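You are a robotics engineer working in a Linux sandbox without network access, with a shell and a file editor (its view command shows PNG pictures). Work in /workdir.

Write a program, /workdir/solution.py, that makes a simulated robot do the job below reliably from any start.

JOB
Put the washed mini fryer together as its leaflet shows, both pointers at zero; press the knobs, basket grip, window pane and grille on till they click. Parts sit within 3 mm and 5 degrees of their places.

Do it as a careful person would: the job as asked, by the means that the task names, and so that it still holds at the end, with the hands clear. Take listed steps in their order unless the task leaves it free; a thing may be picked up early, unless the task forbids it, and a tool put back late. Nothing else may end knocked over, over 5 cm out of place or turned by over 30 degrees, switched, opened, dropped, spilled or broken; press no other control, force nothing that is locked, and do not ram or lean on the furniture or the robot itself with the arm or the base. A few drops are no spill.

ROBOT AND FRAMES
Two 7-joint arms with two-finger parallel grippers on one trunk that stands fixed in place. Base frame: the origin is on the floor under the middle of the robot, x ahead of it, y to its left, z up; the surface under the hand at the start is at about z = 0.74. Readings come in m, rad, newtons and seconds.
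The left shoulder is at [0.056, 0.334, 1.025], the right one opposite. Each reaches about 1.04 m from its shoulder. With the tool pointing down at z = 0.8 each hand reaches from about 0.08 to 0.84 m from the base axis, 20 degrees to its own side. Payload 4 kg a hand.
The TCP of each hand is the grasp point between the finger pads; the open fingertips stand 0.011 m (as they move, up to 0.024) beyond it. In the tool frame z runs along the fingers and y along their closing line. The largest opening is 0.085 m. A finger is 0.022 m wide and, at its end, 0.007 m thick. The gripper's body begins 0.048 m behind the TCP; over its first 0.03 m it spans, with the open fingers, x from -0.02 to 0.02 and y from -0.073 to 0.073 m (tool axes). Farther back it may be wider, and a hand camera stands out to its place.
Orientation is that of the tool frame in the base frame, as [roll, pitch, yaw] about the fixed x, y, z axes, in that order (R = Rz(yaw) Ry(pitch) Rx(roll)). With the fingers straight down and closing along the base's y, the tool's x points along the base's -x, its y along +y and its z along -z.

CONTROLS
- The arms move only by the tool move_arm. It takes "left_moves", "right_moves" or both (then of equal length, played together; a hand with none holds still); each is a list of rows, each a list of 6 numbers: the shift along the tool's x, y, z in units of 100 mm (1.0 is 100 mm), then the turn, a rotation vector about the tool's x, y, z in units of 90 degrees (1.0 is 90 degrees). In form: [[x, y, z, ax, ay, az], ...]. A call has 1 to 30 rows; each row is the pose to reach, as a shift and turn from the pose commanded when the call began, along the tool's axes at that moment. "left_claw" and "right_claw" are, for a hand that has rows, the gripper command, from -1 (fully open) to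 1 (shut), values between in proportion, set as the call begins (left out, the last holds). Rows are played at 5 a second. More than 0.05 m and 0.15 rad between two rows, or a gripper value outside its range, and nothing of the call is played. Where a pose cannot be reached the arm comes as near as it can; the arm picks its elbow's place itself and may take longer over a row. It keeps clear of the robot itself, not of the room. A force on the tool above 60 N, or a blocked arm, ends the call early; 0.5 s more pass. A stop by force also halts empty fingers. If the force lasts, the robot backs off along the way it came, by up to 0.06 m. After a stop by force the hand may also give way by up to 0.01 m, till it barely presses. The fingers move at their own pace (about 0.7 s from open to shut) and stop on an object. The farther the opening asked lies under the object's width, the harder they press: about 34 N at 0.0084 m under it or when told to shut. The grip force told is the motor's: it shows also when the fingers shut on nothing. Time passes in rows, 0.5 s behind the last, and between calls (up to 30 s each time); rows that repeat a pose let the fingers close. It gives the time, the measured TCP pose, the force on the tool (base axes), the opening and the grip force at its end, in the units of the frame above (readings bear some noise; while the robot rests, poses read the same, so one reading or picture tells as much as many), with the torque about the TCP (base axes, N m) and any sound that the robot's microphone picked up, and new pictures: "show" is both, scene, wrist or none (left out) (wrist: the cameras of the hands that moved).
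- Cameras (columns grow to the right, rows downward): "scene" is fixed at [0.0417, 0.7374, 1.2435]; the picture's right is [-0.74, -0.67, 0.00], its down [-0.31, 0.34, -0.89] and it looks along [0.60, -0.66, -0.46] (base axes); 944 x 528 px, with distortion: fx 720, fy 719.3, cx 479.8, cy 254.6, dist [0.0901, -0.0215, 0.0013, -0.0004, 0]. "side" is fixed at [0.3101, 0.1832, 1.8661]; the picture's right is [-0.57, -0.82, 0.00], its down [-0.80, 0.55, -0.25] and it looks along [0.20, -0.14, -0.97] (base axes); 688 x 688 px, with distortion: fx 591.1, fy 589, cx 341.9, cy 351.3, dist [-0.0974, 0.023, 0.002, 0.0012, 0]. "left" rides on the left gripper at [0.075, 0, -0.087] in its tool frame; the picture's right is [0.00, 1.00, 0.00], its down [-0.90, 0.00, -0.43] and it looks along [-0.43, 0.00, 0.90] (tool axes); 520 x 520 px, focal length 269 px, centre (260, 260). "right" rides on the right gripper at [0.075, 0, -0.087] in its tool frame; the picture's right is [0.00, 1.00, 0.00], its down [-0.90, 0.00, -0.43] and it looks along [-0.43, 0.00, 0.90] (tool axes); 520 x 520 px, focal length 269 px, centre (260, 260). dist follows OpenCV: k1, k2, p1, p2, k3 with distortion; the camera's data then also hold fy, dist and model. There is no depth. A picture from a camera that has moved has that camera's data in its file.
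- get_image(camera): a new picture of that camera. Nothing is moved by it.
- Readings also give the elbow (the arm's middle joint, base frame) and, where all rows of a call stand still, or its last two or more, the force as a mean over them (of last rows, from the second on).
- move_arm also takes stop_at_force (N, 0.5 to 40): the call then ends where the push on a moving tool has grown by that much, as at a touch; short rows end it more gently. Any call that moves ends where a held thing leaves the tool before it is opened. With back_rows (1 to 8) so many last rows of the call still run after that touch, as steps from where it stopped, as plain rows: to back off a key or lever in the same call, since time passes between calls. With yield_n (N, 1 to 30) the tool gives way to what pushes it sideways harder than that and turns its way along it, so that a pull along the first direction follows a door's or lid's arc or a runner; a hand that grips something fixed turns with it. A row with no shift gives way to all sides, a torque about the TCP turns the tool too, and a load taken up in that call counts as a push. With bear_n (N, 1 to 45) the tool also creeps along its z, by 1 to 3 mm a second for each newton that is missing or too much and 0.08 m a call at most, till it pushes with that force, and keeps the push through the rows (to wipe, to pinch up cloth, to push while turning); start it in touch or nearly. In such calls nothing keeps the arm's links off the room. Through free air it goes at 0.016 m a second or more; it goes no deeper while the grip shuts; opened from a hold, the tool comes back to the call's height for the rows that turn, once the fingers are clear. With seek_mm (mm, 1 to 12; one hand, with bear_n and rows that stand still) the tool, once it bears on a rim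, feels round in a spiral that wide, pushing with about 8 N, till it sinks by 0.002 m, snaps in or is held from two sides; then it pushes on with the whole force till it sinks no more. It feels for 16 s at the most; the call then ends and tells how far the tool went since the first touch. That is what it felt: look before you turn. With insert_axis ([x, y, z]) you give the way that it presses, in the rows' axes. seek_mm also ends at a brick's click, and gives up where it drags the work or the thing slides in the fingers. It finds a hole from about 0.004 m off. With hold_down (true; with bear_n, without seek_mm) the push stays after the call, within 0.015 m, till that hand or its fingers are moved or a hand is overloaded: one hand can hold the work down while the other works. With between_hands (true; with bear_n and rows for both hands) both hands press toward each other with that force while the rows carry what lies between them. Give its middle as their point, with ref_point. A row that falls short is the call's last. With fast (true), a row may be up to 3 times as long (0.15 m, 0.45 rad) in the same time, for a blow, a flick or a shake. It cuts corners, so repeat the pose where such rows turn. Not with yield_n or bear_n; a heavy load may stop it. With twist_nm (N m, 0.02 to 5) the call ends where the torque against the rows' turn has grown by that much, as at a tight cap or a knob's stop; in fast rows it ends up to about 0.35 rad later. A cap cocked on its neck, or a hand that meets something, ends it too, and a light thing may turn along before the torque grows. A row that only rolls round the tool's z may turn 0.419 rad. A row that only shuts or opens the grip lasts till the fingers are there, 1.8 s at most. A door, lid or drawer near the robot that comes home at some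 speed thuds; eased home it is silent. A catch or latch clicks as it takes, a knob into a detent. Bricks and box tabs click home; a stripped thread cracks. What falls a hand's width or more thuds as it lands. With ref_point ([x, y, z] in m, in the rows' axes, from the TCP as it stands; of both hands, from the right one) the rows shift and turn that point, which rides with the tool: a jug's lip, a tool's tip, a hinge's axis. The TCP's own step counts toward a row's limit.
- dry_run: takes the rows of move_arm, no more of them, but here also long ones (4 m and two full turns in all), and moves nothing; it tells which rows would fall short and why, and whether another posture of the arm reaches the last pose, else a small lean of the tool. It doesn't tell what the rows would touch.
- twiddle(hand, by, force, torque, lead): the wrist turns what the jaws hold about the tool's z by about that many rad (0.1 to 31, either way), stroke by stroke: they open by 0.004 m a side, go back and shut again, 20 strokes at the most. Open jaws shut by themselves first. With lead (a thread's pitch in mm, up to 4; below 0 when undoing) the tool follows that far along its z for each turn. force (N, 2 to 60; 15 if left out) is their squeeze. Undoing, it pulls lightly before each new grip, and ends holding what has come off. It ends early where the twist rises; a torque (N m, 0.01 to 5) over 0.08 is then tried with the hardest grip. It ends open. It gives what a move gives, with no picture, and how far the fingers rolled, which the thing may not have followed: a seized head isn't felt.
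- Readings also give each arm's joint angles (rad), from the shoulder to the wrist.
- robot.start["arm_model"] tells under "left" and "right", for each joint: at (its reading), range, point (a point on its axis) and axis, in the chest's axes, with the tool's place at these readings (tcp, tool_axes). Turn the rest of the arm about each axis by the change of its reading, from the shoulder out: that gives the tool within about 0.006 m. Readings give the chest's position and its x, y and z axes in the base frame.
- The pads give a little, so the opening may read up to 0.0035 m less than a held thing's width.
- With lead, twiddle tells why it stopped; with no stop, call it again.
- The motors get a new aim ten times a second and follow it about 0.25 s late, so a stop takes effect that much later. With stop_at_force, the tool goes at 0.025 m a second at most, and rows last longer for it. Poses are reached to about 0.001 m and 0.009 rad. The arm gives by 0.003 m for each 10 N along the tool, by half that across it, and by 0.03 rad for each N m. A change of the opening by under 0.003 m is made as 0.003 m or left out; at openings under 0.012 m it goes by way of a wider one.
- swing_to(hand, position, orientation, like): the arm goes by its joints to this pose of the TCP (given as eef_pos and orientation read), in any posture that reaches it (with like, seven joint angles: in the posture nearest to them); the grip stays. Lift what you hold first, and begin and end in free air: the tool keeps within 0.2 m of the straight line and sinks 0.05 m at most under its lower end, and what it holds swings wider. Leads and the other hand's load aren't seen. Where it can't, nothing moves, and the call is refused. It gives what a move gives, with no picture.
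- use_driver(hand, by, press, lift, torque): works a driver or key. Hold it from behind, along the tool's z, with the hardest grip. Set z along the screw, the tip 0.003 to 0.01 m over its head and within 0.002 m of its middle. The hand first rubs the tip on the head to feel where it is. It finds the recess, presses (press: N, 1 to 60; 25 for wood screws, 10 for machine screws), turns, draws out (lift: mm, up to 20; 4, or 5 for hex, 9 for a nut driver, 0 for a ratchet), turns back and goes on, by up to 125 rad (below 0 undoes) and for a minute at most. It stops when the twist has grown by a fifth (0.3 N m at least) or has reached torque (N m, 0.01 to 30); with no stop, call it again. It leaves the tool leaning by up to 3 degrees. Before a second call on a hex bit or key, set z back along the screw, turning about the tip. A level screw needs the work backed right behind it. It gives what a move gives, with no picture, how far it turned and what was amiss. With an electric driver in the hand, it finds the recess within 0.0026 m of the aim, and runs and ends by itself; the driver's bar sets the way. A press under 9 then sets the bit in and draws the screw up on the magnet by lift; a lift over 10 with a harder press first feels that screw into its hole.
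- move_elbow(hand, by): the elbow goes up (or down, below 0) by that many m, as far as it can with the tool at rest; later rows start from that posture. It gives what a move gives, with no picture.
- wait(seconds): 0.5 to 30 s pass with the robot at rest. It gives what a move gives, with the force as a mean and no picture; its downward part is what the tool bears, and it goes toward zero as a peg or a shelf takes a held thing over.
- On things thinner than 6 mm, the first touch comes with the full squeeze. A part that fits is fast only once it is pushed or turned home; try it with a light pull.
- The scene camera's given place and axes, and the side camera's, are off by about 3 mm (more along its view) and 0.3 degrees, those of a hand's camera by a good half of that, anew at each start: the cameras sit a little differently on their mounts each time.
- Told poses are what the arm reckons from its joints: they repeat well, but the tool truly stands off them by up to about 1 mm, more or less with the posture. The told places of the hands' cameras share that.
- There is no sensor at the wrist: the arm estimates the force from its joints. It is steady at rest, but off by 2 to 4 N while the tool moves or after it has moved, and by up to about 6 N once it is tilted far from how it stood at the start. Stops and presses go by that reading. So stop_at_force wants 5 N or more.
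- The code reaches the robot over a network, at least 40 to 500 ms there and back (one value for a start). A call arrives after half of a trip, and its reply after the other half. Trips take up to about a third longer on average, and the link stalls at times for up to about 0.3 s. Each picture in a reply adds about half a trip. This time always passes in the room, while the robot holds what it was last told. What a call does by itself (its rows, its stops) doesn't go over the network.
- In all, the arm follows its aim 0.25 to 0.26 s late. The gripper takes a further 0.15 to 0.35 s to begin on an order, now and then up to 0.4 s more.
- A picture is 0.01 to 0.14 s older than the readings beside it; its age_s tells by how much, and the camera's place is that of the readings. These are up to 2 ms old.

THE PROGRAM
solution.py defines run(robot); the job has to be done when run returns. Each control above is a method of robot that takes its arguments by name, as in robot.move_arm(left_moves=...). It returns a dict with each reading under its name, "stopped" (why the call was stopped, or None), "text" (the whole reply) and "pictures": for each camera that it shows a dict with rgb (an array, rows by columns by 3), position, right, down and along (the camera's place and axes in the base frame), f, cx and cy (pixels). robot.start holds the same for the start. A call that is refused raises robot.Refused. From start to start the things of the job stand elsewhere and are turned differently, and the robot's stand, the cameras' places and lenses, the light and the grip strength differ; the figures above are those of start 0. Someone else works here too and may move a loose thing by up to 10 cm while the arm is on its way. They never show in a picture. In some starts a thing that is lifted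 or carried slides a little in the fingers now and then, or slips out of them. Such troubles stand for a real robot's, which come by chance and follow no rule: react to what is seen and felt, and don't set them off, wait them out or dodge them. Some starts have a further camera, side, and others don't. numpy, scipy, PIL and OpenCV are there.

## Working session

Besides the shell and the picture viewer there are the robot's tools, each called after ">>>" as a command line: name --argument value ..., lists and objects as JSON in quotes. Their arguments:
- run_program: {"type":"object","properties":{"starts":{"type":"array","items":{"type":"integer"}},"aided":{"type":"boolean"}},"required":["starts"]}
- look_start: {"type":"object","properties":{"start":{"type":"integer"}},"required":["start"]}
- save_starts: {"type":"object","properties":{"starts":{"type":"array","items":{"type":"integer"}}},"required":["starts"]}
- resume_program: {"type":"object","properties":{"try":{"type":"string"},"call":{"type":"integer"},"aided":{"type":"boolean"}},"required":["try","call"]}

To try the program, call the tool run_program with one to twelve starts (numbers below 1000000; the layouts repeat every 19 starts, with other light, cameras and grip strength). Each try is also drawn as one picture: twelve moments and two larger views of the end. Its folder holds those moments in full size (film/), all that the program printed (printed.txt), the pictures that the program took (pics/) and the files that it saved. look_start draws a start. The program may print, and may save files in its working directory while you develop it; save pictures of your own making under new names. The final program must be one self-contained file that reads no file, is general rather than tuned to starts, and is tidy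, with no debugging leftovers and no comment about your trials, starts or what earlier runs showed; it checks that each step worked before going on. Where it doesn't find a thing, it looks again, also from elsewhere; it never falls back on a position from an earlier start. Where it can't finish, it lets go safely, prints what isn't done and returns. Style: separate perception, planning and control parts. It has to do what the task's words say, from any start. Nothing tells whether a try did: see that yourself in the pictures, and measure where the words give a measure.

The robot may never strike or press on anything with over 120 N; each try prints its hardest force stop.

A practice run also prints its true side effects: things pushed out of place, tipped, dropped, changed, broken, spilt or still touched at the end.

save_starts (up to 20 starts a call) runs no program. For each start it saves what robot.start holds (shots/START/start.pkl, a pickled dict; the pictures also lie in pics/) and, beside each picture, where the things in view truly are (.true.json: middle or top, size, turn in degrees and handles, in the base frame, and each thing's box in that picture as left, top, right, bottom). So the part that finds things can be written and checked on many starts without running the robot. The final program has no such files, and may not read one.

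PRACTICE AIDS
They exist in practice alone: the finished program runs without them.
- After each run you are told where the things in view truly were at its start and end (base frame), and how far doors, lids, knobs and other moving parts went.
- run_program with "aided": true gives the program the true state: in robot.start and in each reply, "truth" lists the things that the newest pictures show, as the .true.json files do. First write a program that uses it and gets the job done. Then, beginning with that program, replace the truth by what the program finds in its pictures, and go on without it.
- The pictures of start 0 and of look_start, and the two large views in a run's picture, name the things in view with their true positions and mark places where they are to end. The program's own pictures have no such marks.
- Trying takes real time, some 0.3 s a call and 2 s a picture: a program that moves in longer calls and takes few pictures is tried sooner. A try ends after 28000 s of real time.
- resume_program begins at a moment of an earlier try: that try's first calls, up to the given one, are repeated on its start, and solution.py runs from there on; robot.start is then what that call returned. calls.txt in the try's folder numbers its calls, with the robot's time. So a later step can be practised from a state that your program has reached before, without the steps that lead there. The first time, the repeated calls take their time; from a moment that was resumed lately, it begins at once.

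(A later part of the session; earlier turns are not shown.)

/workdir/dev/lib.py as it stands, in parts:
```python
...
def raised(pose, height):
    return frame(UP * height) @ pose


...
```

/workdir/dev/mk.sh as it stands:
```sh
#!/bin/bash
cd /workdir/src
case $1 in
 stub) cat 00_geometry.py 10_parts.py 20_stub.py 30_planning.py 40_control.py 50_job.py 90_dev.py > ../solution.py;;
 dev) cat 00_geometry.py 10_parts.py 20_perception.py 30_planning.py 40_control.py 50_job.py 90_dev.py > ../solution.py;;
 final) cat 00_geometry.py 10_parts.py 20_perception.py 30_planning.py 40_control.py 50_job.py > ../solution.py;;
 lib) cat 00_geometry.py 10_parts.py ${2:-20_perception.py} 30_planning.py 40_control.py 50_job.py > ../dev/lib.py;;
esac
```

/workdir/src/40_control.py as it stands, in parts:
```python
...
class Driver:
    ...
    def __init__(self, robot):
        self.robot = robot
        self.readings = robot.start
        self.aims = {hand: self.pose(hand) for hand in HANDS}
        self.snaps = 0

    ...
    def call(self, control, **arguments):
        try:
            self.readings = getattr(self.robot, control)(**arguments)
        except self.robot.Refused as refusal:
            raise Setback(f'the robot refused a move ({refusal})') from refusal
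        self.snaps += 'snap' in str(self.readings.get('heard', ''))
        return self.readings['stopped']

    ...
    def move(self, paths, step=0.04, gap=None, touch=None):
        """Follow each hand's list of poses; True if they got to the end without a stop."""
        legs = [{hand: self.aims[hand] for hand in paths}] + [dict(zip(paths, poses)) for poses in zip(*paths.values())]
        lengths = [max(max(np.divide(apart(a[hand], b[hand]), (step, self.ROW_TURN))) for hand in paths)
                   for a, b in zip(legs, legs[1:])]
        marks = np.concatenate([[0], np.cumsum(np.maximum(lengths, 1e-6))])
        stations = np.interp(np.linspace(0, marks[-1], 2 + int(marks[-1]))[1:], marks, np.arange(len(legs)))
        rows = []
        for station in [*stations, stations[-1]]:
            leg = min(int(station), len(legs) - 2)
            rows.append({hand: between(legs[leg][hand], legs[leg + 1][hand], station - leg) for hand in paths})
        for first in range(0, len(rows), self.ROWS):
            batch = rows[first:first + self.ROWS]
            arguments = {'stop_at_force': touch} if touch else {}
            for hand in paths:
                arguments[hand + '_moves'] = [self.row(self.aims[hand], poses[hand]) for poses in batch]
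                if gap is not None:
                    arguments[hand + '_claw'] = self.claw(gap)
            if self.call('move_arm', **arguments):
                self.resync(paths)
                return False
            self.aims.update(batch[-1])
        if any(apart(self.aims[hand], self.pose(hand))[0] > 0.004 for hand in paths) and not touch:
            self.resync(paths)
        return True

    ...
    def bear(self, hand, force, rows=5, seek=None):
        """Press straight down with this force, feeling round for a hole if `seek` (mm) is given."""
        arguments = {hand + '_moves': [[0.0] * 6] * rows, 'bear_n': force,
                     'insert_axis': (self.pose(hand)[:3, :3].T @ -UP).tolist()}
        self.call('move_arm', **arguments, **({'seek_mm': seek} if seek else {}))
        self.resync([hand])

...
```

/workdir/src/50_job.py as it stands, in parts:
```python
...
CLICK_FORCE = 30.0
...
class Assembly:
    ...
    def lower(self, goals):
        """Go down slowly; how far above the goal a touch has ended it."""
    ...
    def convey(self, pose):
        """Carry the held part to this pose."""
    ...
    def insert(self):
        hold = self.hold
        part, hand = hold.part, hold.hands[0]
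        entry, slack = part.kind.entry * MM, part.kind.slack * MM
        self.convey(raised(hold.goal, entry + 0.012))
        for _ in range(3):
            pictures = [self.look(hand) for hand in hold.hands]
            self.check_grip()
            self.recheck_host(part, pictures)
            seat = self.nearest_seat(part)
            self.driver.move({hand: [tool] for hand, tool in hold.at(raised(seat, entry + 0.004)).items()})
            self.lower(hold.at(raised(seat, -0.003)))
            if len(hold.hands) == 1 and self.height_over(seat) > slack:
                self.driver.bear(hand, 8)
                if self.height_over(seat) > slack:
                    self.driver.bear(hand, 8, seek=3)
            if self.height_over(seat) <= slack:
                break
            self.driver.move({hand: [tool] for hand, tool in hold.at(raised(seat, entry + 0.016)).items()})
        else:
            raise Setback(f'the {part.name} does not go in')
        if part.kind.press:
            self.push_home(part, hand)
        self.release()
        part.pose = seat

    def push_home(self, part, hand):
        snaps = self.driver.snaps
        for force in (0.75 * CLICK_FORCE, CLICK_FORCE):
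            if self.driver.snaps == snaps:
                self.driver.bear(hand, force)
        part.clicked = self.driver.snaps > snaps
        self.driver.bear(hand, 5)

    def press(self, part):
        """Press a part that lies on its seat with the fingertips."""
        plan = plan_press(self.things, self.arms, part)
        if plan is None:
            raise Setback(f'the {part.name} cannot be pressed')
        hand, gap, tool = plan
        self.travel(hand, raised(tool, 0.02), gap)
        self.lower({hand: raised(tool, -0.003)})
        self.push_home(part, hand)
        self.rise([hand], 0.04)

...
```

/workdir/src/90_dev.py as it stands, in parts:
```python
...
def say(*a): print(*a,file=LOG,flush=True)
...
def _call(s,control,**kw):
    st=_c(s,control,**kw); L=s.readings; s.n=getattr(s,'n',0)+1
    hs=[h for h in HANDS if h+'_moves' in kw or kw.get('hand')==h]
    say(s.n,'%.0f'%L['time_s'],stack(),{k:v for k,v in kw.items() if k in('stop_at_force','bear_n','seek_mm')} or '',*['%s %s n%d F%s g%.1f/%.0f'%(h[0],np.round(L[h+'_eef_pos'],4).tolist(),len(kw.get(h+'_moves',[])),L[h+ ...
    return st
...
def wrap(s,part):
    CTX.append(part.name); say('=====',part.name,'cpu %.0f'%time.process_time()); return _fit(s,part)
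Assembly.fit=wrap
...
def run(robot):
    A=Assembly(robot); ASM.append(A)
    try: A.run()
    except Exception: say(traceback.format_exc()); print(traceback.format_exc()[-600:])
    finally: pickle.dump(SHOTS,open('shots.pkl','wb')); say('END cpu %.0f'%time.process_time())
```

```bash
cd /workdir; d=$(ls -d runs/* | tail -1); wc -l $d/log.txt; grep -v "travel\|rise<" $d/log.txt | cut -c1-190 | head -100
```

```text
141 runs/011_start4/log.txt
1 8 swing<prepare  l [0.4305, 0.3499, 1.0405] n0 F[-2.1, -0.6, 0.1] g85.2/0  
2 16 swing<prepare  r [0.4302, -0.3504, 1.0401] n0 F[1.1, -0.1, -0.2] g85.2/0  
3 PIC l prepare told-aim [ 0.2 -0.3  0.5] true 
4 PIC r prepare told-aim [ 0.1 -0.7  0.2] true 
6 PIC l look_at<survey told-aim [-0.1 -0.9  0.5] true 
8 PIC l look_at<survey told-aim [ 0.1  0.9 -0.3] true 
11 PIC r look_at<survey told-aim [-0.4 -0.7 -0.3] true 
13 PIC r look_at<survey told-aim [-0.3 -0.2  0.6] true 
15 PIC r look_at<survey told-aim [-0.  -0.3  0.5] true 
17 PIC r look_at<locate told-aim [ 0.8  0.3 -1.2] true 
===== oil pan cpu 1
20 PIC l look_at<locate<fit told-aim [-0.3 -0.2 -0.9] true ([0.522, 0.149, 0.786], -4.0, 0) 
  TAKE ('left', 'right') spin 176 lean [10. -1.] w 0.011 (0.5220 0.1490 0.7400 y-4.0 t0.0) -> (0.5935 -0.0500 0.7710 y0.0 t0.0)
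23 PIC l take<take<bring told-aim [0.1 0.4 0.1] true ([0.522, 0.149, 0.786], -4.0, 0) 
24 PIC r take<take<bring told-aim [0.6 0.4 0.2] true ([0.522, 0.149, 0.786], -4.0, 0) 
25 45 take<take<bring  l [0.5222, 0.2234, 0.867] n2 F[-0.9, -0.5, 0.2] g29.5/0 r [0.5124, 0.0764, 0.8671] n2 F[0.5, -0.3, 0.0] g30.5/0  
26 47 lower<take<take {'stop_at_force': 7} l [0.5229, 0.2233, 0.8368] n9 F[-1.5, -0.6, 0.7] g29.5/0 r [0.5126, 0.077, 0.8371] n9 F[-0.6, -0.9, 0.9] g30.5/0  
27 48 grip<take<take  l [0.5228, 0.2232, 0.8369] n1 F[-1.7, -0.5, 0.9] g11.5/30 r [0.5127, 0.0772, 0.8373] n1 F[-0.4, -1.4, 2.0] g11.5/31  
28 PIC l take<take<bring told-aim [-0.1 -0.1 -0.5] true ([0.522, 0.15, 0.786], -4.0, 0) held (0.5216 0.1478 0.7404 y-4.0 t0.1)
29 PIC r take<take<bring told-aim [-0.1  0.4 -0.1] true ([0.522, 0.15, 0.786], -4.0, 0) held (0.5218 0.1506 0.7408 y-4.1 t0.0)
31 53 convey<insert<bring  l [0.5892, 0.0227, 0.9743] n13 F[-0.3, 2.4, 0.1] g12.0/31 r [0.5892, -0.1232, 0.9774] n13 F[-1.4, -4.5, -3.2] g11.5/31  
32 PIC l insert<bring<fit told-aim [ 0.3 -1.1 -1.7] true ([0.593, -0.051, 0.925], 0.0, 1) held (0.5934 -0.0518 0.8778 y0.0 t0.2)
33 PIC r insert<bring<fit told-aim [ 0.3 -0.2  0.9] true ([0.593, -0.051, 0.925], 0.0, 1) held (0.5943 -0.0513 0.8791 y-0.1 t0.9)
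34 54 insert<bring<fit  l [0.5884, 0.0239, 0.967] n2 F[0.1, 1.3, -0.5] g12.0/31 r [0.5894, -0.122, 0.969] n2 F[-1.4, -2.6, -1.8] g11.5/31  
35 60 lower<insert<bring {'stop_at_force': 7} l [0.5892, 0.0246, 0.8679] n27 F[-0.9, -1.1, -0.3] g12.0/30 r [0.5894, -0.1214, 0.8685] n27 F[-2.1, -1.7, 0.1] g11.5/31 STOP stopped in row 27 (
36 62 grip<release<insert  l [0.5892, 0.0246, 0.8677] n1 F[-1.7, -1.6, -0.2] g18.5/0 r [0.5894, -0.1213, 0.8685] n1 F[-1.9, -0.8, -0.5] g19.2/0  
40 PIC r look_at<locate<fit told-aim [ 0.1 -0.2  0.6] true ([0.593, -0.048, 0.817], 0.0, 0) 
===== heating unit cpu 1
42 PIC r look_at<locate<fit told-aim [ 0.1 -0.1 -0.4] true ([0.532, -0.227, 0.809], -5.0, 0) 
  TAKE ('right',) spin -95 lean [ 2. 28.] w 0.052000000000000005 (0.5320 -0.2270 0.7400 y-5.0 t0.0) -> (0.6337 -0.0480 0.7800 y0.0 t0.0)
44 PIC r take<take<bring told-aim [ 0.1 -0.3 -0.6] true ([0.532, -0.227, 0.809], -5.0, 0) 
45 74 take<take<bring  r [0.613, -0.243, 0.9053] n2 F[-1.3, 0.5, -0.5] g75.1/0  
46 77 lower<take<take {'stop_at_force': 7} r [0.613, -0.2417, 0.8649] n12 F[-0.6, -0.5, 1.7] g75.1/0  
47 79 grip<take<take  r [0.6133, -0.2416, 0.8637] n1 F[-0.2, -1.3, 6.5] g52.1/31  
48 PIC r take<take<bring told-aim [0.  1.7 1.1] true ([0.532, -0.227, 0.809], -5.0, 0) held (0.5321 -0.2254 0.7410 y-4.9 t0.5)
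50 83 convey<insert<bring  r [0.716, -0.0592, 1.0001] n13 F[-1.7, -0.2, -3.9] g52.1/31  
51 PIC r insert<bring<fit told-aim [ 0.2 -1.9 -0.2] true ([0.634, -0.051, 0.945], 0.0, 0) held (0.6339 -0.0492 0.8778 y-0.3 t0.2)
52 84 insert<bring<fit  r [0.7157, -0.0576, 0.9933] n2 F[-0.7, 1.4, -3.8] g52.1/30  
53 90 lower<insert<bring {'stop_at_force': 7} r [0.7166, -0.057, 0.9038] n25 F[0.7, 0.3, -1.0] g52.1/30 STOP stopped in row 25 (right hand): touch; the commanded pose now  
54 92 grip<release<insert  r [0.7167, -0.0569, 0.904] n1 F[-0.3, 0.0, 2.2] g61.7/0  
57 PIC r look_at<locate<fit told-aim [-0.3 -0.7 -0.3] true ([0.635, -0.049, 0.848], 0.0, 0) 
===== temperature knob cpu 1
60 PIC l look_at<locate<fit told-aim [-0.8 -1.  -0.1] true ([0.653, 0.156, 0.748], 4.0, 0) ([0.722, 0.082, 0.748], -16.0, 0) 
  TAKE ('left',) spin -176 lean [22.  2.] w 0.025500000000000002 (0.6530 0.1560 0.7400 y4.0 t0.0) -> (0.7180 -0.0770 0.9075 y0.0 t0.0)
62 PIC l take<take<bring told-aim [ 0.2 -0.2  0.3] true ([0.653, 0.156, 0.748], 4.0, 0) ([0.722, 0.082, 0.748], -16.0, 0) 
63 105 take<take<bring  l [0.6436, 0.1566, 0.7911] n2 F[-1.2, -1.2, 0.4] g42.5/0  
64 107 lower<take<take {'stop_at_force': 7} l [0.644, 0.1561, 0.7678] n7 F[-1.0, -1.2, 0.6] g42.5/0  
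65 108 grip<take<take  l [0.644, 0.1561, 0.7688] n1 F[-1.3, -0.1, -0.3] g25.7/31  
66 PIC l take<take<bring told-aim [-0.1  0.4  0.2] true ([0.653, 0.157, 0.749], 4.0, 1) ([0.722, 0.082, 0.748], -16.0, 0) held (0.6529 0.1562 0.7402 y4.1 t0.0)
68 113 convey<insert<bring  l [0.7086, -0.0773, 0.9558] n14 F[0.1, -0.3, 0.5] g25.7/31  
69 PIC l insert<bring<fit told-aim [-0.4 -0.9 -2.1] true ([0.717, -0.077, 0.936], 1.0, 1) ([0.722, 0.082, 0.748], -16.0, 0) held (0.7175 -0.0777 0.9274 y0.1 t0.2)
70 114 insert<bring<fit  l [0.7097, -0.0766, 0.9513] n2 F[-1.2, -0.9, 0.5] g25.7/30  
71 116 lower<insert<bring {'stop_at_force': 7} l [0.7092, -0.0772, 0.9368] n6 F[-1.5, -2.1, -0.5] g25.7/31 STOP stopped in row 6 (left hand): touch; the commanded pose now li HEARD snap
72 117 bear<push_home<insert {'bear_n': 22.5} l [0.7124, -0.0775, 0.937] n5 F[-2.8, 1.1, 20.5] g25.7/30  
73 119 bear<push_home<insert {'bear_n': 30.0} l [0.7139, -0.0779, 0.9364] n5 F[-4.4, 1.8, 29.4] g25.7/31  
74 120 bear<push_home<insert {'bear_n': 5} l [0.711, -0.0779, 0.9364] n5 F[-1.2, -0.5, 7.2] g25.7/31  
75 122 grip<release<insert  l [0.7111, -0.0776, 0.9363] n1 F[-0.8, -1.0, -0.5] g32.9/0  
79 PIC r look_at<locate<fit told-aim [-0.5 -0.   0.6] true ([0.718, -0.078, 0.917], 0.0, 0) ([0.722, 0.082, 0.748], -16.0, 0) 
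81 134 lower<press<fit {'stop_at_force': 7} r [0.7274, -0.0788, 0.9513] n7 F[-0.8, -2.7, 3.4] g0.0/17  
82 136 bear<push_home<press {'bear_n': 22.5} r [0.7296, -0.0791, 0.951] n5 F[-3.6, -3.0, 20.6] g0.0/21  
83 137 bear<push_home<press {'bear_n': 30.0} r [0.7308, -0.0792, 0.9512] n5 F[-3.2, -3.4, 29.5] g0.0/21  
84 139 bear<push_home<press {'bear_n': 5} r [0.728, -0.0786, 0.9513] n5 F[-1.3, -1.2, 7.7] g0.0/18  
87 PIC r look_at<locate<fit told-aim [ 0.2 -0.7  0. ] true ([0.718, -0.077, 0.917], 0.0, 0) ([0.722, 0.082, 0.748], -16.0, 0) 
89 145 lower<press<fit {'stop_at_force': 7} r [0.7268, -0.078, 0.9515] n7 F[-1.0, -1.1, 5.6] g0.0/25  
90 147 bear<push_home<press {'bear_n': 22.5} r [0.7295, -0.0779, 0.9511] n5 F[-2.1, -1.9, 21.5] g0.0/20  
91 148 bear<push_home<press {'bear_n': 30.0} r [0.7304, -0.0778, 0.9511] n5 F[-2.8, -3.5, 29.8] g0.0/22  
92 150 bear<push_home<press {'bear_n': 5} r [0.7277, -0.0776, 0.9514] n5 F[0.3, -1.8, 6.1] g0.0/25  
95 PIC r look_at<locate<fit told-aim [-0.5 -1.  -1.1] true ([0.718, -0.077, 0.917], 0.0, 0) ([0.722, 0.082, 0.748], -16.0, 0) 
97 157 lower<press<fit {'stop_at_force': 7} r [0.7272, -0.0775, 0.9515] n7 F[-1.4, -1.3, 3.8] g0.0/25  
98 159 bear<push_home<press {'bear_n': 22.5} r [0.7294, -0.0776, 0.9511] n5 F[-1.2, -2.3, 21.3] g0.0/21  
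99 160 bear<push_home<press {'bear_n': 30.0} r [0.73, -0.0777, 0.951] n5 F[-2.2, -2.9, 30.6] g0.0/22  
100 162 bear<push_home<press {'bear_n': 5} r [0.7274, -0.0773, 0.9511] n5 F[0.2, 0.5, 5.3] g0.0/25  
103 PIC r look_at<locate<fit told-aim [-0.5 -0.4 -0.4] true ([0.718, -0.077, 0.917], 1.0, 0) ([0.722, 0.082, 0.748], -16.0, 0) 
105 169 lower<press<fit {'stop_at_force': 7} r [0.727, -0.0778, 0.9512] n7 F[-0.2, -1.3, 4.0] g0.0/23  
106 170 bear<push_home<press {'bear_n': 22.5} r [0.7286, -0.0778, 0.9512] n5 F[-2.1, -3.2, 21.4] g0.0/21  
107 172 bear<push_home<press {'bear_n': 30.0} r [0.7299, -0.0781, 0.9511] n5 F[-2.9, -2.4, 29.0] g0.0/21  
108 174 bear<push_home<press {'bear_n': 5} r [0.728, -0.0775, 0.9512] n5 F[-1.4, -1.1, 7.1] g0.0/23  
111 PIC r look_at<locate<fit told-aim [-0.2 -0.9  0. ] true ([0.718, -0.077, 0.917], 1.0, 0) ([0.722, 0.082, 0.748], -16.0, 0) 
113 180 lower<press<fit {'stop_at_force': 7} r [0.7269, -0.0783, 0.9512] n7 F[-1.1, 0.6, 4.9] g0.0/25  
114 182 bear<push_home<press {'bear_n': 22.5} r [0.7287, -0.0783, 0.951] n5 F[-2.0, -3.5, 19.2] g0.0/21  
115 183 bear<push_home<press {'bear_n': 30.0} r [0.7292, -0.0782, 0.9509] n5 F[-3.2, -4.2, 29.3] g0.0/21  
116 185 bear<push_home<press {'bear_n': 5} r [0.7274, -0.0777, 0.9512] n5 F[-2.1, -1.4, 7.5] g0.0/25  
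119 PIC r look_at<locate<fit told-aim [ 0.1 -0.3  0.2] true ([0.718, -0.077, 0.917], 1.0, 0) ([0.722, 0.082, 0.748], -16.0, 0) 
121 191 lower<press<fit {'stop_at_force': 7} r [0.7275, -0.077, 0.9513] n7 F[-1.7, -1.3, 4.9] g0.0/25  
122 193 bear<push_home<press {'bear_n': 22.5} r [0.7286, -0.077, 0.9512] n5 F[-2.6, -2.3, 20.3] g0.0/21  
123 194 bear<push_home<press {'bear_n': 30.0} r [0.7296, -0.0771, 0.9509] n5 F[-4.4, -4.4, 29.4] g0.0/21  
124 196 bear<push_home<press {'bear_n': 5} r [0.728, -0.0768, 0.9513] n5 F[-1.8, 0.5, 7.1] g0.0/24  
127 PIC r look_at<locate<fit told-aim [-0.4 -0.5 -0.9] true ([0.718, -0.077, 0.917], 1.0, 0) ([0.722, 0.082, 0.748], -16.0, 0) 
129 202 lower<press<fit {'stop_at_force': 7} r [0.7272, -0.078, 0.9514] n7 F[-1.3, -0.6, 5.6] g0.0/25  
130 204 bear<push_home<press {'bear_n': 22.5} r [0.7291, -0.0779, 0.9512] n5 F[-2.3, -3.2, 22.1] g0.0/21  
131 205 bear<push_home<press {'bear_n': 30.0} r [0.7294, -0.0779, 0.9511] n5 F[-3.6, -2.9, 29.2] g0.0/20  
132 207 bear<push_home<press {'bear_n': 5} r [0.7276, -0.0778, 0.9513] n5 F[-1.2, 0.4, 7.2] g0.0/24  
END cpu 2
```

```bash
cd /workdir/src; python3 - <<'E'
s=open('50_job.py').read()
s=s.replace("""        self.convey(raised(hold.goal, entry + 0.012))
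""","""        self.convey(raised(hold.goal, entry + 0.012))
        self.driver.snapped = False
""")
s=s.replace("""        snaps = self.driver.snaps
        for force in (0.75 * CLICK_FORCE, CLICK_FORCE):
            if self.driver.snaps == snaps:
                self.driver.bear(hand, force)
        part.clicked = self.driver.snaps > snaps
        self.driver.bear(hand, 5)
""","""        if not self.driver.snapped:
            for force in (0.75 * CLICK_FORCE, CLICK_FORCE):
                if not self.driver.snapped:
                    self.driver.bear(hand, force)
            self.driver.bear(hand, 5)
        part.clicked = self.driver.snapped
""")
s=s.replace("""        self.lower({hand: raised(tool, -0.003)})
""","""        self.driver.snapped = False
        self.lower({hand: raised(tool, -0.003)})
""")
open('50_job.py','w').write(s)
s=open('40_control.py').read()
s=s.replace("self.snaps = 0","self.snapped = False").replace("self.snaps += 'snap'","self.snapped |= 'snap'").replace("for station in [*stations, stations[-1]]:","for station in [*stations] + [stations[-1]] * (1 if touch else 2):")
open('40_control.py','w').write(s)
s=open('90_dev.py').read()
s=s.replace("""'STOP '+st[:110].replace('the force on the tool changed by as much as was asked','touch') if st else ''""","""'STOP '+st.replace('the force on the tool changed by as much as was asked','touch').replace('stopped in row','')[:200] if st else ''""")
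s=s.replace("say('=====',part.name,'cpu %.0f'%time.process_time())","say('=====',part.name,'cpu %.0f wall %.0f'%(time.process_time(),time.time()-T0))").replace("ASM=[]","ASM=[]; T0=time.time()").replace("say('END cpu %.0f'%time.process_time())","say('END cpu %.0f wall %.0f'%(time.process_time(),time.time()-T0))")
open('90_dev.py','w').write(s)
E
cd ..; dev/mk.sh stub
cat > dev/sum.sh <<'E'
#!/bin/bash
# one short report for each of the last N runs
for d in $(ls -d /workdir/runs/* | tail -${1:-1}); do echo "## $(basename $d) $(tail -1 $d/log.txt) calls $(wc -l < $d/calls.txt) | $(tail -1 $d/printed.txt | cut -c1-80)"
awk '/^=====/{p=$2" "$3} /SETBACK|Traceback|Error|NOTE/{print "   ",n,p,$0} /^[0-9]/{n=$1} /STOP/ && !/touch/{print "   ",p,$1,$3,substr($0,index($0,"STOP"),110)} /HEARD/ && !/snap/{print "   ",p,$1,$3,substr($0,index($0,"HEARD"))} /seek_mm/{print "   ",p,$1,"seek"} /<press<fit/ && /lower/{print "   ",p,$1,"fingertip press"}' $d/log.txt | cut -c1-200 | head -${2:-12}; done
E
chmod +x dev/sum.sh
```

```text
(no output)
```

>>> run_program --starts '[23,27,30,35]' --aided true

```text
start 23: the program ran to its end; ended at 450 s after 280 calls; force stops 0; side effects: none; picture: runs/012_start23/film.png
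truly, at the start (base frame, m): enamel oil pan middle [0.522, 0.149, 0.786], turned -94.0 degrees; heating unit middle [0.532, -0.227, 0.809], turned -95.0 degrees; small mesh basket middle [0.553, 0.345, 0.786], turned -97.0 degrees; mini fryer cover middle [0.537, -0.411, 0.767], turned -88.0 degrees; grease filter pad middle [0.833, 0.245, 0.756], turned -111.0 degrees; charcoal filter pad middle [0.875, 0.352, 0.756], turned -111.0 degrees; pointer knob middle [0.653, 0.156, 0.748], turned -86.0 degrees; pointer knob middle [0.722, 0.082, 0.748], turned -106.0 degrees; basket grip middle [0.691, 0.26, 0.749], turned -167.0 degrees; window pane middle [0.711, -0.405, 0.746], turned -89.0 degrees; vent grille middle [0.736, -0.277, 0.746], turned -80.0 degrees; mini fryer housing middle [0.603, -0.05, 0.803], turned -90.0 degrees; golden spring roll middle [0.546, 0.495, 0.755], turned -3.0 degrees; golden spring roll middle [0.543, 0.543, 0.755], turned 2.0 degrees; small nugget middle [0.641, 0.503, 0.754], turned 4.0 degrees
truly, at the end (base frame, m): enamel oil pan middle [0.592, -0.055, 0.871], turned -91.0 degrees; heating unit middle [0.532, -0.227, 0.809], turned -95.0 degrees; small mesh basket middle [0.553, 0.345, 0.786], turned -97.0 degrees; mini fryer cover middle [0.537, -0.411, 0.767], turned -88.0 degrees; grease filter pad middle [0.833, 0.245, 0.756], turned -111.0 degrees; charcoal filter pad middle [0.875, 0.352, 0.756], turned -111.0 degrees; pointer knob middle [0.653, 0.156, 0.748], turned -86.0 degrees; pointer knob middle [0.722, 0.082, 0.748], turned -106.0 degrees; basket grip middle [0.691, 0.26, 0.749], turned -167.0 degrees; window pane middle [0.711, -0.405, 0.746], turned -89.0 degrees; vent grille middle [0.736, -0.277, 0.746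], turned -80.0 degrees; golden spring roll middle [0.546, 0.495, 0.755], turned -3.0 degrees; golden spring roll middle [0.543, 0.543, 0.755], turned 2.0 degrees; small nugget middle [0.641, 0.503, 0.754], turned 4.0 degrees; golden spring roll middle [0.546, 0.591, 0.755], turned -2.0 degrees; draining tray middle [0.61, 0.567, 0.746], turned -90.0 degrees
the oil pan has moved; trying again
the oil pan does not go in; trying again
the oil pan was not found; trying again
the oil pan was not found; trying again
the oil pan was not found; trying again
the oil pan was not found; trying again
the oil pan was not found; trying again
the oil pan was not found; trying again
Not done: oil pan, heating unit, temperature knob, timer knob, basket, basket grip, cover, window pane, grease filter pad, charcoal filter pad, grille

start 27: the program ran to its end; ended at 672 s after 351 calls; force stops 0; side effects: none; picture: runs/012_start27/film.png
truly, at the start (base frame, m): enamel oil pan middle [0.502, 0.145, 0.786], turned -97.0 degrees; heating unit middle [0.603, -0.225, 0.809], turned -90.0 degrees; small mesh basket middle [0.483, 0.337, 0.786], turned -102.0 degrees; mini fryer cover middle [0.478, -0.41, 0.767], turned -85.0 degrees; grease filter pad middle [0.78, 0.246, 0.756], turned -92.0 degrees; charcoal filter pad middle [0.783, 0.361, 0.756], turned -92.0 degrees; pointer knob middle [0.702, 0.158, 0.748], turned -60.0 degrees; pointer knob middle [0.726, 0.104, 0.748], turned -75.0 degrees; basket grip middle [0.682, 0.347, 0.749], turned 177.0 degrees; window pane middle [0.664, -0.422, 0.746], turned -122.0 degrees; vent grille middle [0.88, -0.366, 0.746], turned -57.0 degrees; golden spring roll middle [0.546, 0.495, 0.755], turned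 -3.0 degrees; mini fryer housing middle [0.603, -0.05, 0.803], turned -90.0 degrees; golden spring roll middle [0.543, 0.543, 0.755], turned 2.0 degrees; small nugget middle [0.641, 0.503, 0.754], turned 4.0 degrees; golden spring roll middle [0.546, 0.591, 0.755], turned -2.0 degrees
truly, at the end (base frame, m): enamel oil pan middle [0.593, -0.049, 0.817], turned -90.0 degrees; heating unit middle [0.635, -0.05, 0.848], turned -90.0 degrees; small mesh basket middle [0.483, 0.337, 0.786], turned -102.0 degrees; mini fryer cover middle [0.478, -0.41, 0.767], turned -85.0 degrees; grease filter pad middle [0.78, 0.246, 0.756], turned -92.0 degrees; charcoal filter pad middle [0.783, 0.361, 0.756], turned -92.0 degrees; pointer knob middle [0.718, -0.078, 0.917], turned -91.0 degrees; pointer knob middle [0.733, 0.22, 0.753], turned 4.0 degrees; basket grip middle [0.682, 0.347, 0.749], turned 177.0 degrees; window pane middle [0.664, -0.422, 0.746], turned -122.0 degrees; vent grille middle [0.88, -0.366, 0.746], turned -57.0 degrees; golden spring roll middle [0.546, 0.495, 0.755], turned -3.0 degrees; golden spring roll middle [0.543, 0.543, 0.755], turned 2.0 degrees; small nugget middle [0.641, 0.503, 0.754], turned 4.0 degrees; golden spring roll middle [0.546, 0.591, 0.755], turned -2.0 degrees; draining tray middle [0.61, 0.567, 0.746], turned -90.0 degrees
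the timer knob is not in the fingers; trying again
the timer knob was not found; trying again
the timer knob was not found; trying again
the timer knob was not found; trying again
the timer knob was not found; trying again
the timer knob was not found; trying again
the timer knob was not found; trying again
the timer knob was not found; trying again
Not done: timer knob, basket, basket grip, cover, window pane, grease filter pad, charcoal filter pad, grille

start 30: the program ran to its end; ended at 562 s after 287 calls; force stops 0; side effects: none; picture: runs/012_start30/film.png
truly, at the start (base frame, m): enamel oil pan middle [0.564, 0.15, 0.786], turned -80.0 degrees; heating unit middle [0.598, -0.227, 0.809], turned -86.0 degrees; small mesh basket middle [0.562, 0.357, 0.786], turned -84.0 degrees; mini fryer cover middle [0.534, -0.401, 0.767], turned -89.0 degrees; grease filter pad middle [0.777, 0.234, 0.756], turned -91.0 degrees; charcoal filter pad middle [0.779, 0.349, 0.756], turned -91.0 degrees; pointer knob middle [0.711, 0.215, 0.748], turned -116.0 degrees; pointer knob middle [0.72, 0.073, 0.748], turned -78.0 degrees; basket grip middle [0.701, 0.342, 0.749], turned 177.0 degrees; window pane middle [0.683, -0.384, 0.746], turned -80.0 degrees; vent grille middle [0.775, -0.408, 0.746], turned -74.0 degrees; mini fryer housing middle [0.603, -0.05, 0.803], turned -90.0 degrees; golden spring roll middle [0.546, 0.495, 0.755], turned -3.0 degrees; golden spring roll middle [0.543, 0.543, 0.755], turned 2.0 degrees; mini fryer leaflet middle [0.892, -0.068, 0.873], turned -89.0 degrees; small nugget middle [0.641, 0.503, 0.754], turned 4.0 degrees
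truly, at the end (base frame, m): enamel oil pan middle [0.567, 0.153, 0.812], turned -76.0 degrees; heating unit middle [0.598, -0.227, 0.809], turned -86.0 degrees; small mesh basket middle [0.562, 0.357, 0.786], turned -84.0 degrees; mini fryer cover middle [0.534, -0.401, 0.767], turned -89.0 degrees; grease filter pad middle [0.777, 0.234, 0.756], turned -91.0 degrees; charcoal filter pad middle [0.779, 0.349, 0.756], turned -91.0 degrees; pointer knob middle [0.711, 0.215, 0.748], turned -116.0 degrees; pointer knob middle [0.72, 0.073, 0.748], turned -78.0 degrees; basket grip middle [0.701, 0.342, 0.749], turned 177.0 degrees; window pane middle [0.683, -0.384, 0.746], turned -80.0 degrees; vent grille middle [0.775, -0.408, 0.746], turned -74.0 degrees; golden spring roll middle [0.546, 0.495, 0.755], turned -3.0 degrees; golden spring roll middle [0.543, 0.543, 0.755], turned 2.0 degrees; small nugget middle [0.641, 0.503, 0.754], turned 4.0 degrees; golden spring roll middle [0.546, 0.591, 0.755], turned -2.0 degrees; draining tray middle [0.61, 0.567, 0.746], turned -90.0 degrees
the oil pan is not in the fingers; trying again
the oil pan was not found; trying again
the oil pan was not found; trying again
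the oil pan was not found; trying again
the oil pan was not found; trying again
the oil pan was not found; trying again
the oil pan was not found; trying again
the oil pan was not found; trying again
Not done: oil pan, heating unit, temperature knob, timer knob, basket, basket grip, cover, window pane, grease filter pad, charcoal filter pad, grille

start 35: the program ran to its end; ended at 504 s after 242 calls; force stops 0; side effects: none; picture: runs/012_start35/film.png
truly, at the start (base frame, m): enamel oil pan middle [0.582, 0.154, 0.786], turned -91.0 degrees; heating unit middle [0.59, -0.232, 0.809], turned -89.0 degrees; small mesh basket middle [0.443, 0.33, 0.786], turned -77.0 degrees; mini fryer cover middle [0.551, -0.418, 0.767], turned -78.0 degrees; grease filter pad middle [0.778, 0.234, 0.756], turned -88.0 degrees; charcoal filter pad middle [0.774, 0.349, 0.756], turned -88.0 degrees; pointer knob middle [0.758, 0.14, 0.748], turned -90.0 degrees; pointer knob middle [0.733, 0.077, 0.748], turned -86.0 degrees; basket grip middle [0.657, 0.305, 0.749], turned -176.0 degrees; window pane middle [0.724, -0.368, 0.746], turned -92.0 degrees; vent grille middle [0.905, -0.365, 0.746], turned -69.0 degrees; mini fryer housing middle [0.603, -0.05, 0.803], turned -90.0 degrees; golden spring roll middle [0.546, 0.495, 0.755], turned -3.0 degrees; golden spring roll middle [0.543, 0.543, 0.755], turned 2.0 degrees; small nugget middle [0.641, 0.503, 0.754], turned 4.0 degrees; golden spring roll middle [0.546, 0.591, 0.755], turned -2.0 degrees
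truly, at the end (base frame, m): enamel oil pan middle [0.594, -0.049, 0.817], turned -90.0 degrees; heating unit middle [0.634, -0.049, 0.847], turned -90.0 degrees; small mesh basket middle [0.555, -0.05, 0.835], turned -90.0 degrees; mini fryer cover middle [0.594, -0.049, 0.883], turned -90.0 degrees; grease filter pad middle [0.647, -0.049, 0.881], turned -90.0 degrees; charcoal filter pad middle [0.646, -0.049, 0.888], turned -90.0 degrees; pointer knob middle [0.714, -0.077, 0.917], turned -90.0 degrees; pointer knob middle [0.714, -0.021, 0.917], turned -89.0 degrees; basket grip middle [0.439, -0.049, 0.881], turned -90.0 degrees; window pane middle [0.546, -0.049, 0.881], turned -90.0 degrees; vent grille middle [0.646, -0.049, 0.89], turned -90.0 degrees; golden spring roll middle [0.546, 0.495, 0.755], turned -3.0 degrees; golden spring roll middle [0.543, 0.543, 0.755], turned 2.0 degrees; small nugget middle [0.641, 0.503, 0.754], turned 4.0 degrees; draining tray middle [0.61, 0.567, 0.746], turned -90.0 degrees; small nugget middle [0.709, 0.503, 0.754], turned -3.0 degrees
The fryer is put together.
```

```bash
cd /workdir; dev/sum.sh 4; grep STOP $(ls -d runs/* | tail -1)/log.txt | head -2
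```

```text
## 012_start23 END cpu 8 wall 791 calls 280 | Not done: oil pan, heating unit, temperature knob, timer knob, basket, basket gr
    24 oil pan   SETBACK the oil pan has moved
    60 oil pan   SETBACK the oil pan does not go in
    99 oil pan   SETBACK the oil pan was not found
    135 oil pan   SETBACK the oil pan was not found
    171 oil pan   SETBACK the oil pan was not found
    207 oil pan   SETBACK the oil pan was not found
    243 oil pan   SETBACK the oil pan was not found
    279 oil pan   SETBACK the oil pan was not found
## 012_start27 END cpu 10 wall 1052 calls 351 | Not done: timer knob, basket, basket grip, cover, window pane, grease filter pad
    timer knob 89 convey<insert<bring STOP  5 (left hand): the held thing left the tool; the commanded pose is now the measured one 
    89 timer knob   SETBACK the timer knob is not in the fingers
    89 timer knob   SETBACK the timer knob is not in the fingers
    127 timer knob   SETBACK the timer knob was not found
    164 timer knob   SETBACK the timer knob was not found
    201 timer knob   SETBACK the timer knob was not found
    238 timer knob   SETBACK the timer knob was not found
    275 timer knob   SETBACK the timer knob was not found
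    312 timer knob   SETBACK the timer knob was not found
    349 timer knob   SETBACK the timer knob was not found
## 012_start30 END cpu 8 wall 869 calls 287 | Not done: oil pan, heating unit, temperature knob, timer knob, basket, basket gr
    oil pan 31 convey<insert<bring STOP  7 (left hand): the held thing left the tool; the commanded pose is now the measured one 
    31 oil pan   SETBACK the oil pan is not in the fingers
    31 oil pan   SETBACK the oil pan is not in the fingers
    70 oil pan   SETBACK the oil pan was not found
    106 oil pan   SETBACK the oil pan was not found
    142 oil pan   SETBACK the oil pan was not found
    178 oil pan   SETBACK the oil pan was not found
    214 oil pan   SETBACK the oil pan was not found
    250 oil pan   SETBACK the oil pan was not found
    286 oil pan   SETBACK the oil pan was not found
## 012_start35 END cpu 6 wall 920 calls 242 | The fryer is put together.
    timer knob 95 bear<insert<bring STOP  5 (left hand): it sank and bears again, or is held from two sides; the commanded pose is now the measure
    timer knob 95 seek
53 114 lower<insert<bring {'stop_at_force': 7} r [0.7168, -0.0584, 0.903] n25 F[0.5, -0.3, -1.0] g51.8/34 STOP  25 (right hand): touch; the commanded pose now lies on the row's line, as far along as the tool got 
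92 191 lower<insert<bring {'stop_at_force': 7} l [0.7153, -0.0163, 0.9446] n6 F[0.3, -2.0, -1.0] g25.3/34 STOP  5 (left hand): touch; the commanded pose now lies on the row's line, as far along as the tool got 
```

```bash
cd /workdir; ls; ls src dev runs; wc -l src/*.py; cat dev/mk.sh; cat src/00_geometry.py
```

```text
dev
lst.py
pics
runs
shots
solution.py
src
start0
v
dev:
ba.py
base0.py
base1.py
e1.py
e2.py
e3.py
e4.py
e5.py
e6.py
e7.py
e8.py
geo.py
kin.py
lib.py
mk.sh
mont.py
p1.py
sum.sh
t1.py
t2.py
t3.py

runs:
002_start0
003_start0
004_start0
005_start0
006_start0
007_start0
008_start0
009_start0
010_start0
011_start4
012_start23
012_start27
012_start30
012_start35

src:
00_geometry.py
10_parts.py
20_stub.py
30_planning.py
40_control.py
50_job.py
90_dev.py
  128 src/00_geometry.py
  139 src/10_parts.py
   28 src/20_stub.py
  246 src/30_planning.py
   93 src/40_control.py
  302 src/50_job.py
   45 src/90_dev.py
  981 total
#!/bin/bash
cd /workdir/src
case $1 in
 stub) cat 00_geometry.py 10_parts.py 20_stub.py 30_planning.py 40_control.py 50_job.py 90_dev.py > ../solution.py;;
 dev) cat 00_geometry.py 10_parts.py 20_perception.py 30_planning.py 40_control.py 50_job.py 90_dev.py > ../solution.py;;
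 final) cat 00_geometry.py 10_parts.py 20_perception.py 30_planning.py 40_control.py 50_job.py > ../solution.py;;
 lib) cat 00_geometry.py 10_parts.py ${2:-20_perception.py} 30_planning.py 40_control.py 50_job.py > ../dev/lib.py;;
esac
"""Put the mini fryer together, part by part, in the order of its leaflet.

The parts are found in the hand cameras' pictures by fitting models of their edges.  Each is
gripped, checked in the fingers, lowered onto its seat by touch, pressed where it has to click
and then looked at again.  Lengths are in metres, except in the tables of the parts, which are
in millimetres; angles are in degrees.
"""
from dataclasses import dataclass, field, replace
from itertools import product

import cv2
import numpy as np
from scipy import ndimage
from scipy.spatial.transform import Rotation

# ======================================================================================
# Geometry
# ======================================================================================

MM = 0.001
TABLE = 0.74
UP = np.array([0.0, 0.0, 1.0])
DOWN = np.diag([-1.0, 1.0, -1.0])       # fingers down, the camera on the robot's side


def turn(vector):
    """Rotation matrix of a rotation vector given in degrees."""
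    return Rotation.from_rotvec(vector, degrees=True).as_matrix()


def frame(position=(0, 0, 0), rotation=np.eye(3)):
    pose = np.eye(4)
    pose[:3, :3], pose[:3, 3] = rotation, position
    return pose


def level(x, y, z, yaw=0.0):
    return frame((x, y, z), turn(UP * yaw))


def inverse(pose):
    return frame(-pose[:3, :3].T @ pose[:3, 3], pose[:3, :3].T)


def carry(pose, points):
    return np.asarray(points) @ pose[:3, :3].T + pose[:3, 3]


def raised(pose, height):
    return frame(UP * height) @ pose


def yaw_of(pose):
    return np.degrees(np.arctan2(pose[1, 0], pose[0, 0]))


def tilt_of(pose):
    return np.degrees(np.arccos(np.clip(pose[2, 2], -1, 1)))


def wrapped(angle, period=360.0):
    return (angle + period / 2) % period - period / 2


def apart(first, second):
    """Distance and angle between two poses."""
    step = inverse(first) @ second
    return np.linalg.norm(step[:3, 3]), np.degrees(Rotation.from_matrix(step[:3, :3]).magnitude())


def between(first, second, share):
    step = inverse(first) @ second
    vector = Rotation.from_matrix(step[:3, :3]).as_rotvec(degrees=True)
    return first @ frame(step[:3, 3] * share, turn(vector * share))


def tool_axes(spin, lean=(0.0, 0.0)):
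    """Axes of a tool spun about the vertical, its fingers leaning out along the vector `lean`."""
    return turn((lean[1], -lean[0], 0.0)) @ turn(UP * spin) @ DOWN


def spin_and_lean(pose):
    """The reverse of tool_axes."""
    along = pose[:3, 2]
    out = np.linalg.norm(along[:2])
    lean = along[:2] / max(out, 1e-9) * np.degrees(np.arctan2(out, -along[2]))
    return yaw_of(turn((-lean[1], lean[0], 0.0)) @ pose[:3, :3] @ DOWN), lean


# ======================================================================================
# The gripper
# ======================================================================================

HANDS = ('left', 'right')
WIDEST = 0.085
FINGER_HALF_WIDTH = 0.011
FINGER_THICKNESS = 0.007
CAMERA_PLACE = np.array([0.075, 0.0, -0.087])
CAMERA_AXES = turn((0, -25.5, 0)) @ np.array([[0.0, -1, 0], [1, 0, 0], [0, 0, 1]])


def finger_reach(gap):
    """How far the fingertips stand beyond the TCP; they swing forward as they shut."""
    return np.sqrt(0.0568 ** 2 - (0.03706 - (WIDEST - gap) / 2) ** 2) - 0.03203


def finger_points(gap):
    """Points on the slim ends of the fingers, in the tool's frame."""
    return np.array([(x, side * (gap / 2 + out), finger_reach(gap) - back)
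                     for x in (-FINGER_HALF_WIDTH, 0, FINGER_HALF_WIDTH) for side in (-1, 1)
                     for out in (0, FINGER_THICKNESS) for back in (0, 0.012, 0.024)])


def body_points(gap):
    """Points on the knuckles, the palm, the camera and the wrist, in the tool's frame."""
    tip, half = finger_reach(gap), gap / 2
    knuckles = [(x, side * y, z) for x in (-0.014, 0.014) for side in (-1, 1) for y, z in (
        (half + 0.016, tip - 0.038), (half + 0.031, tip - 0.050), (0.061 + half / 5, -0.064), (0.068, -0.088))]
    palm = list(product((-0.02, 0.02), (-0.02, 0.02), (-0.05,)))
    fittings = list(product((-0.07, 0.06, 0.10), (-0.025, 0, 0.025), (-0.08, -0.125)))
    wrist = [(radius * np.cos(a), radius * np.sin(a), z) for a in np.radians(range(0, 360, 45))
             for radius, z in ((0.04, -0.08), (0.045, -0.12), (0.05, -0.17), (0.05, -0.24), (0.05, -0.33))]
    return np.array(knuckles + palm + fittings + wrist + [(0.10, 0, -0.16)])


def hand_points(gap):
    return np.vstack([finger_points(gap), body_points(gap)])
```

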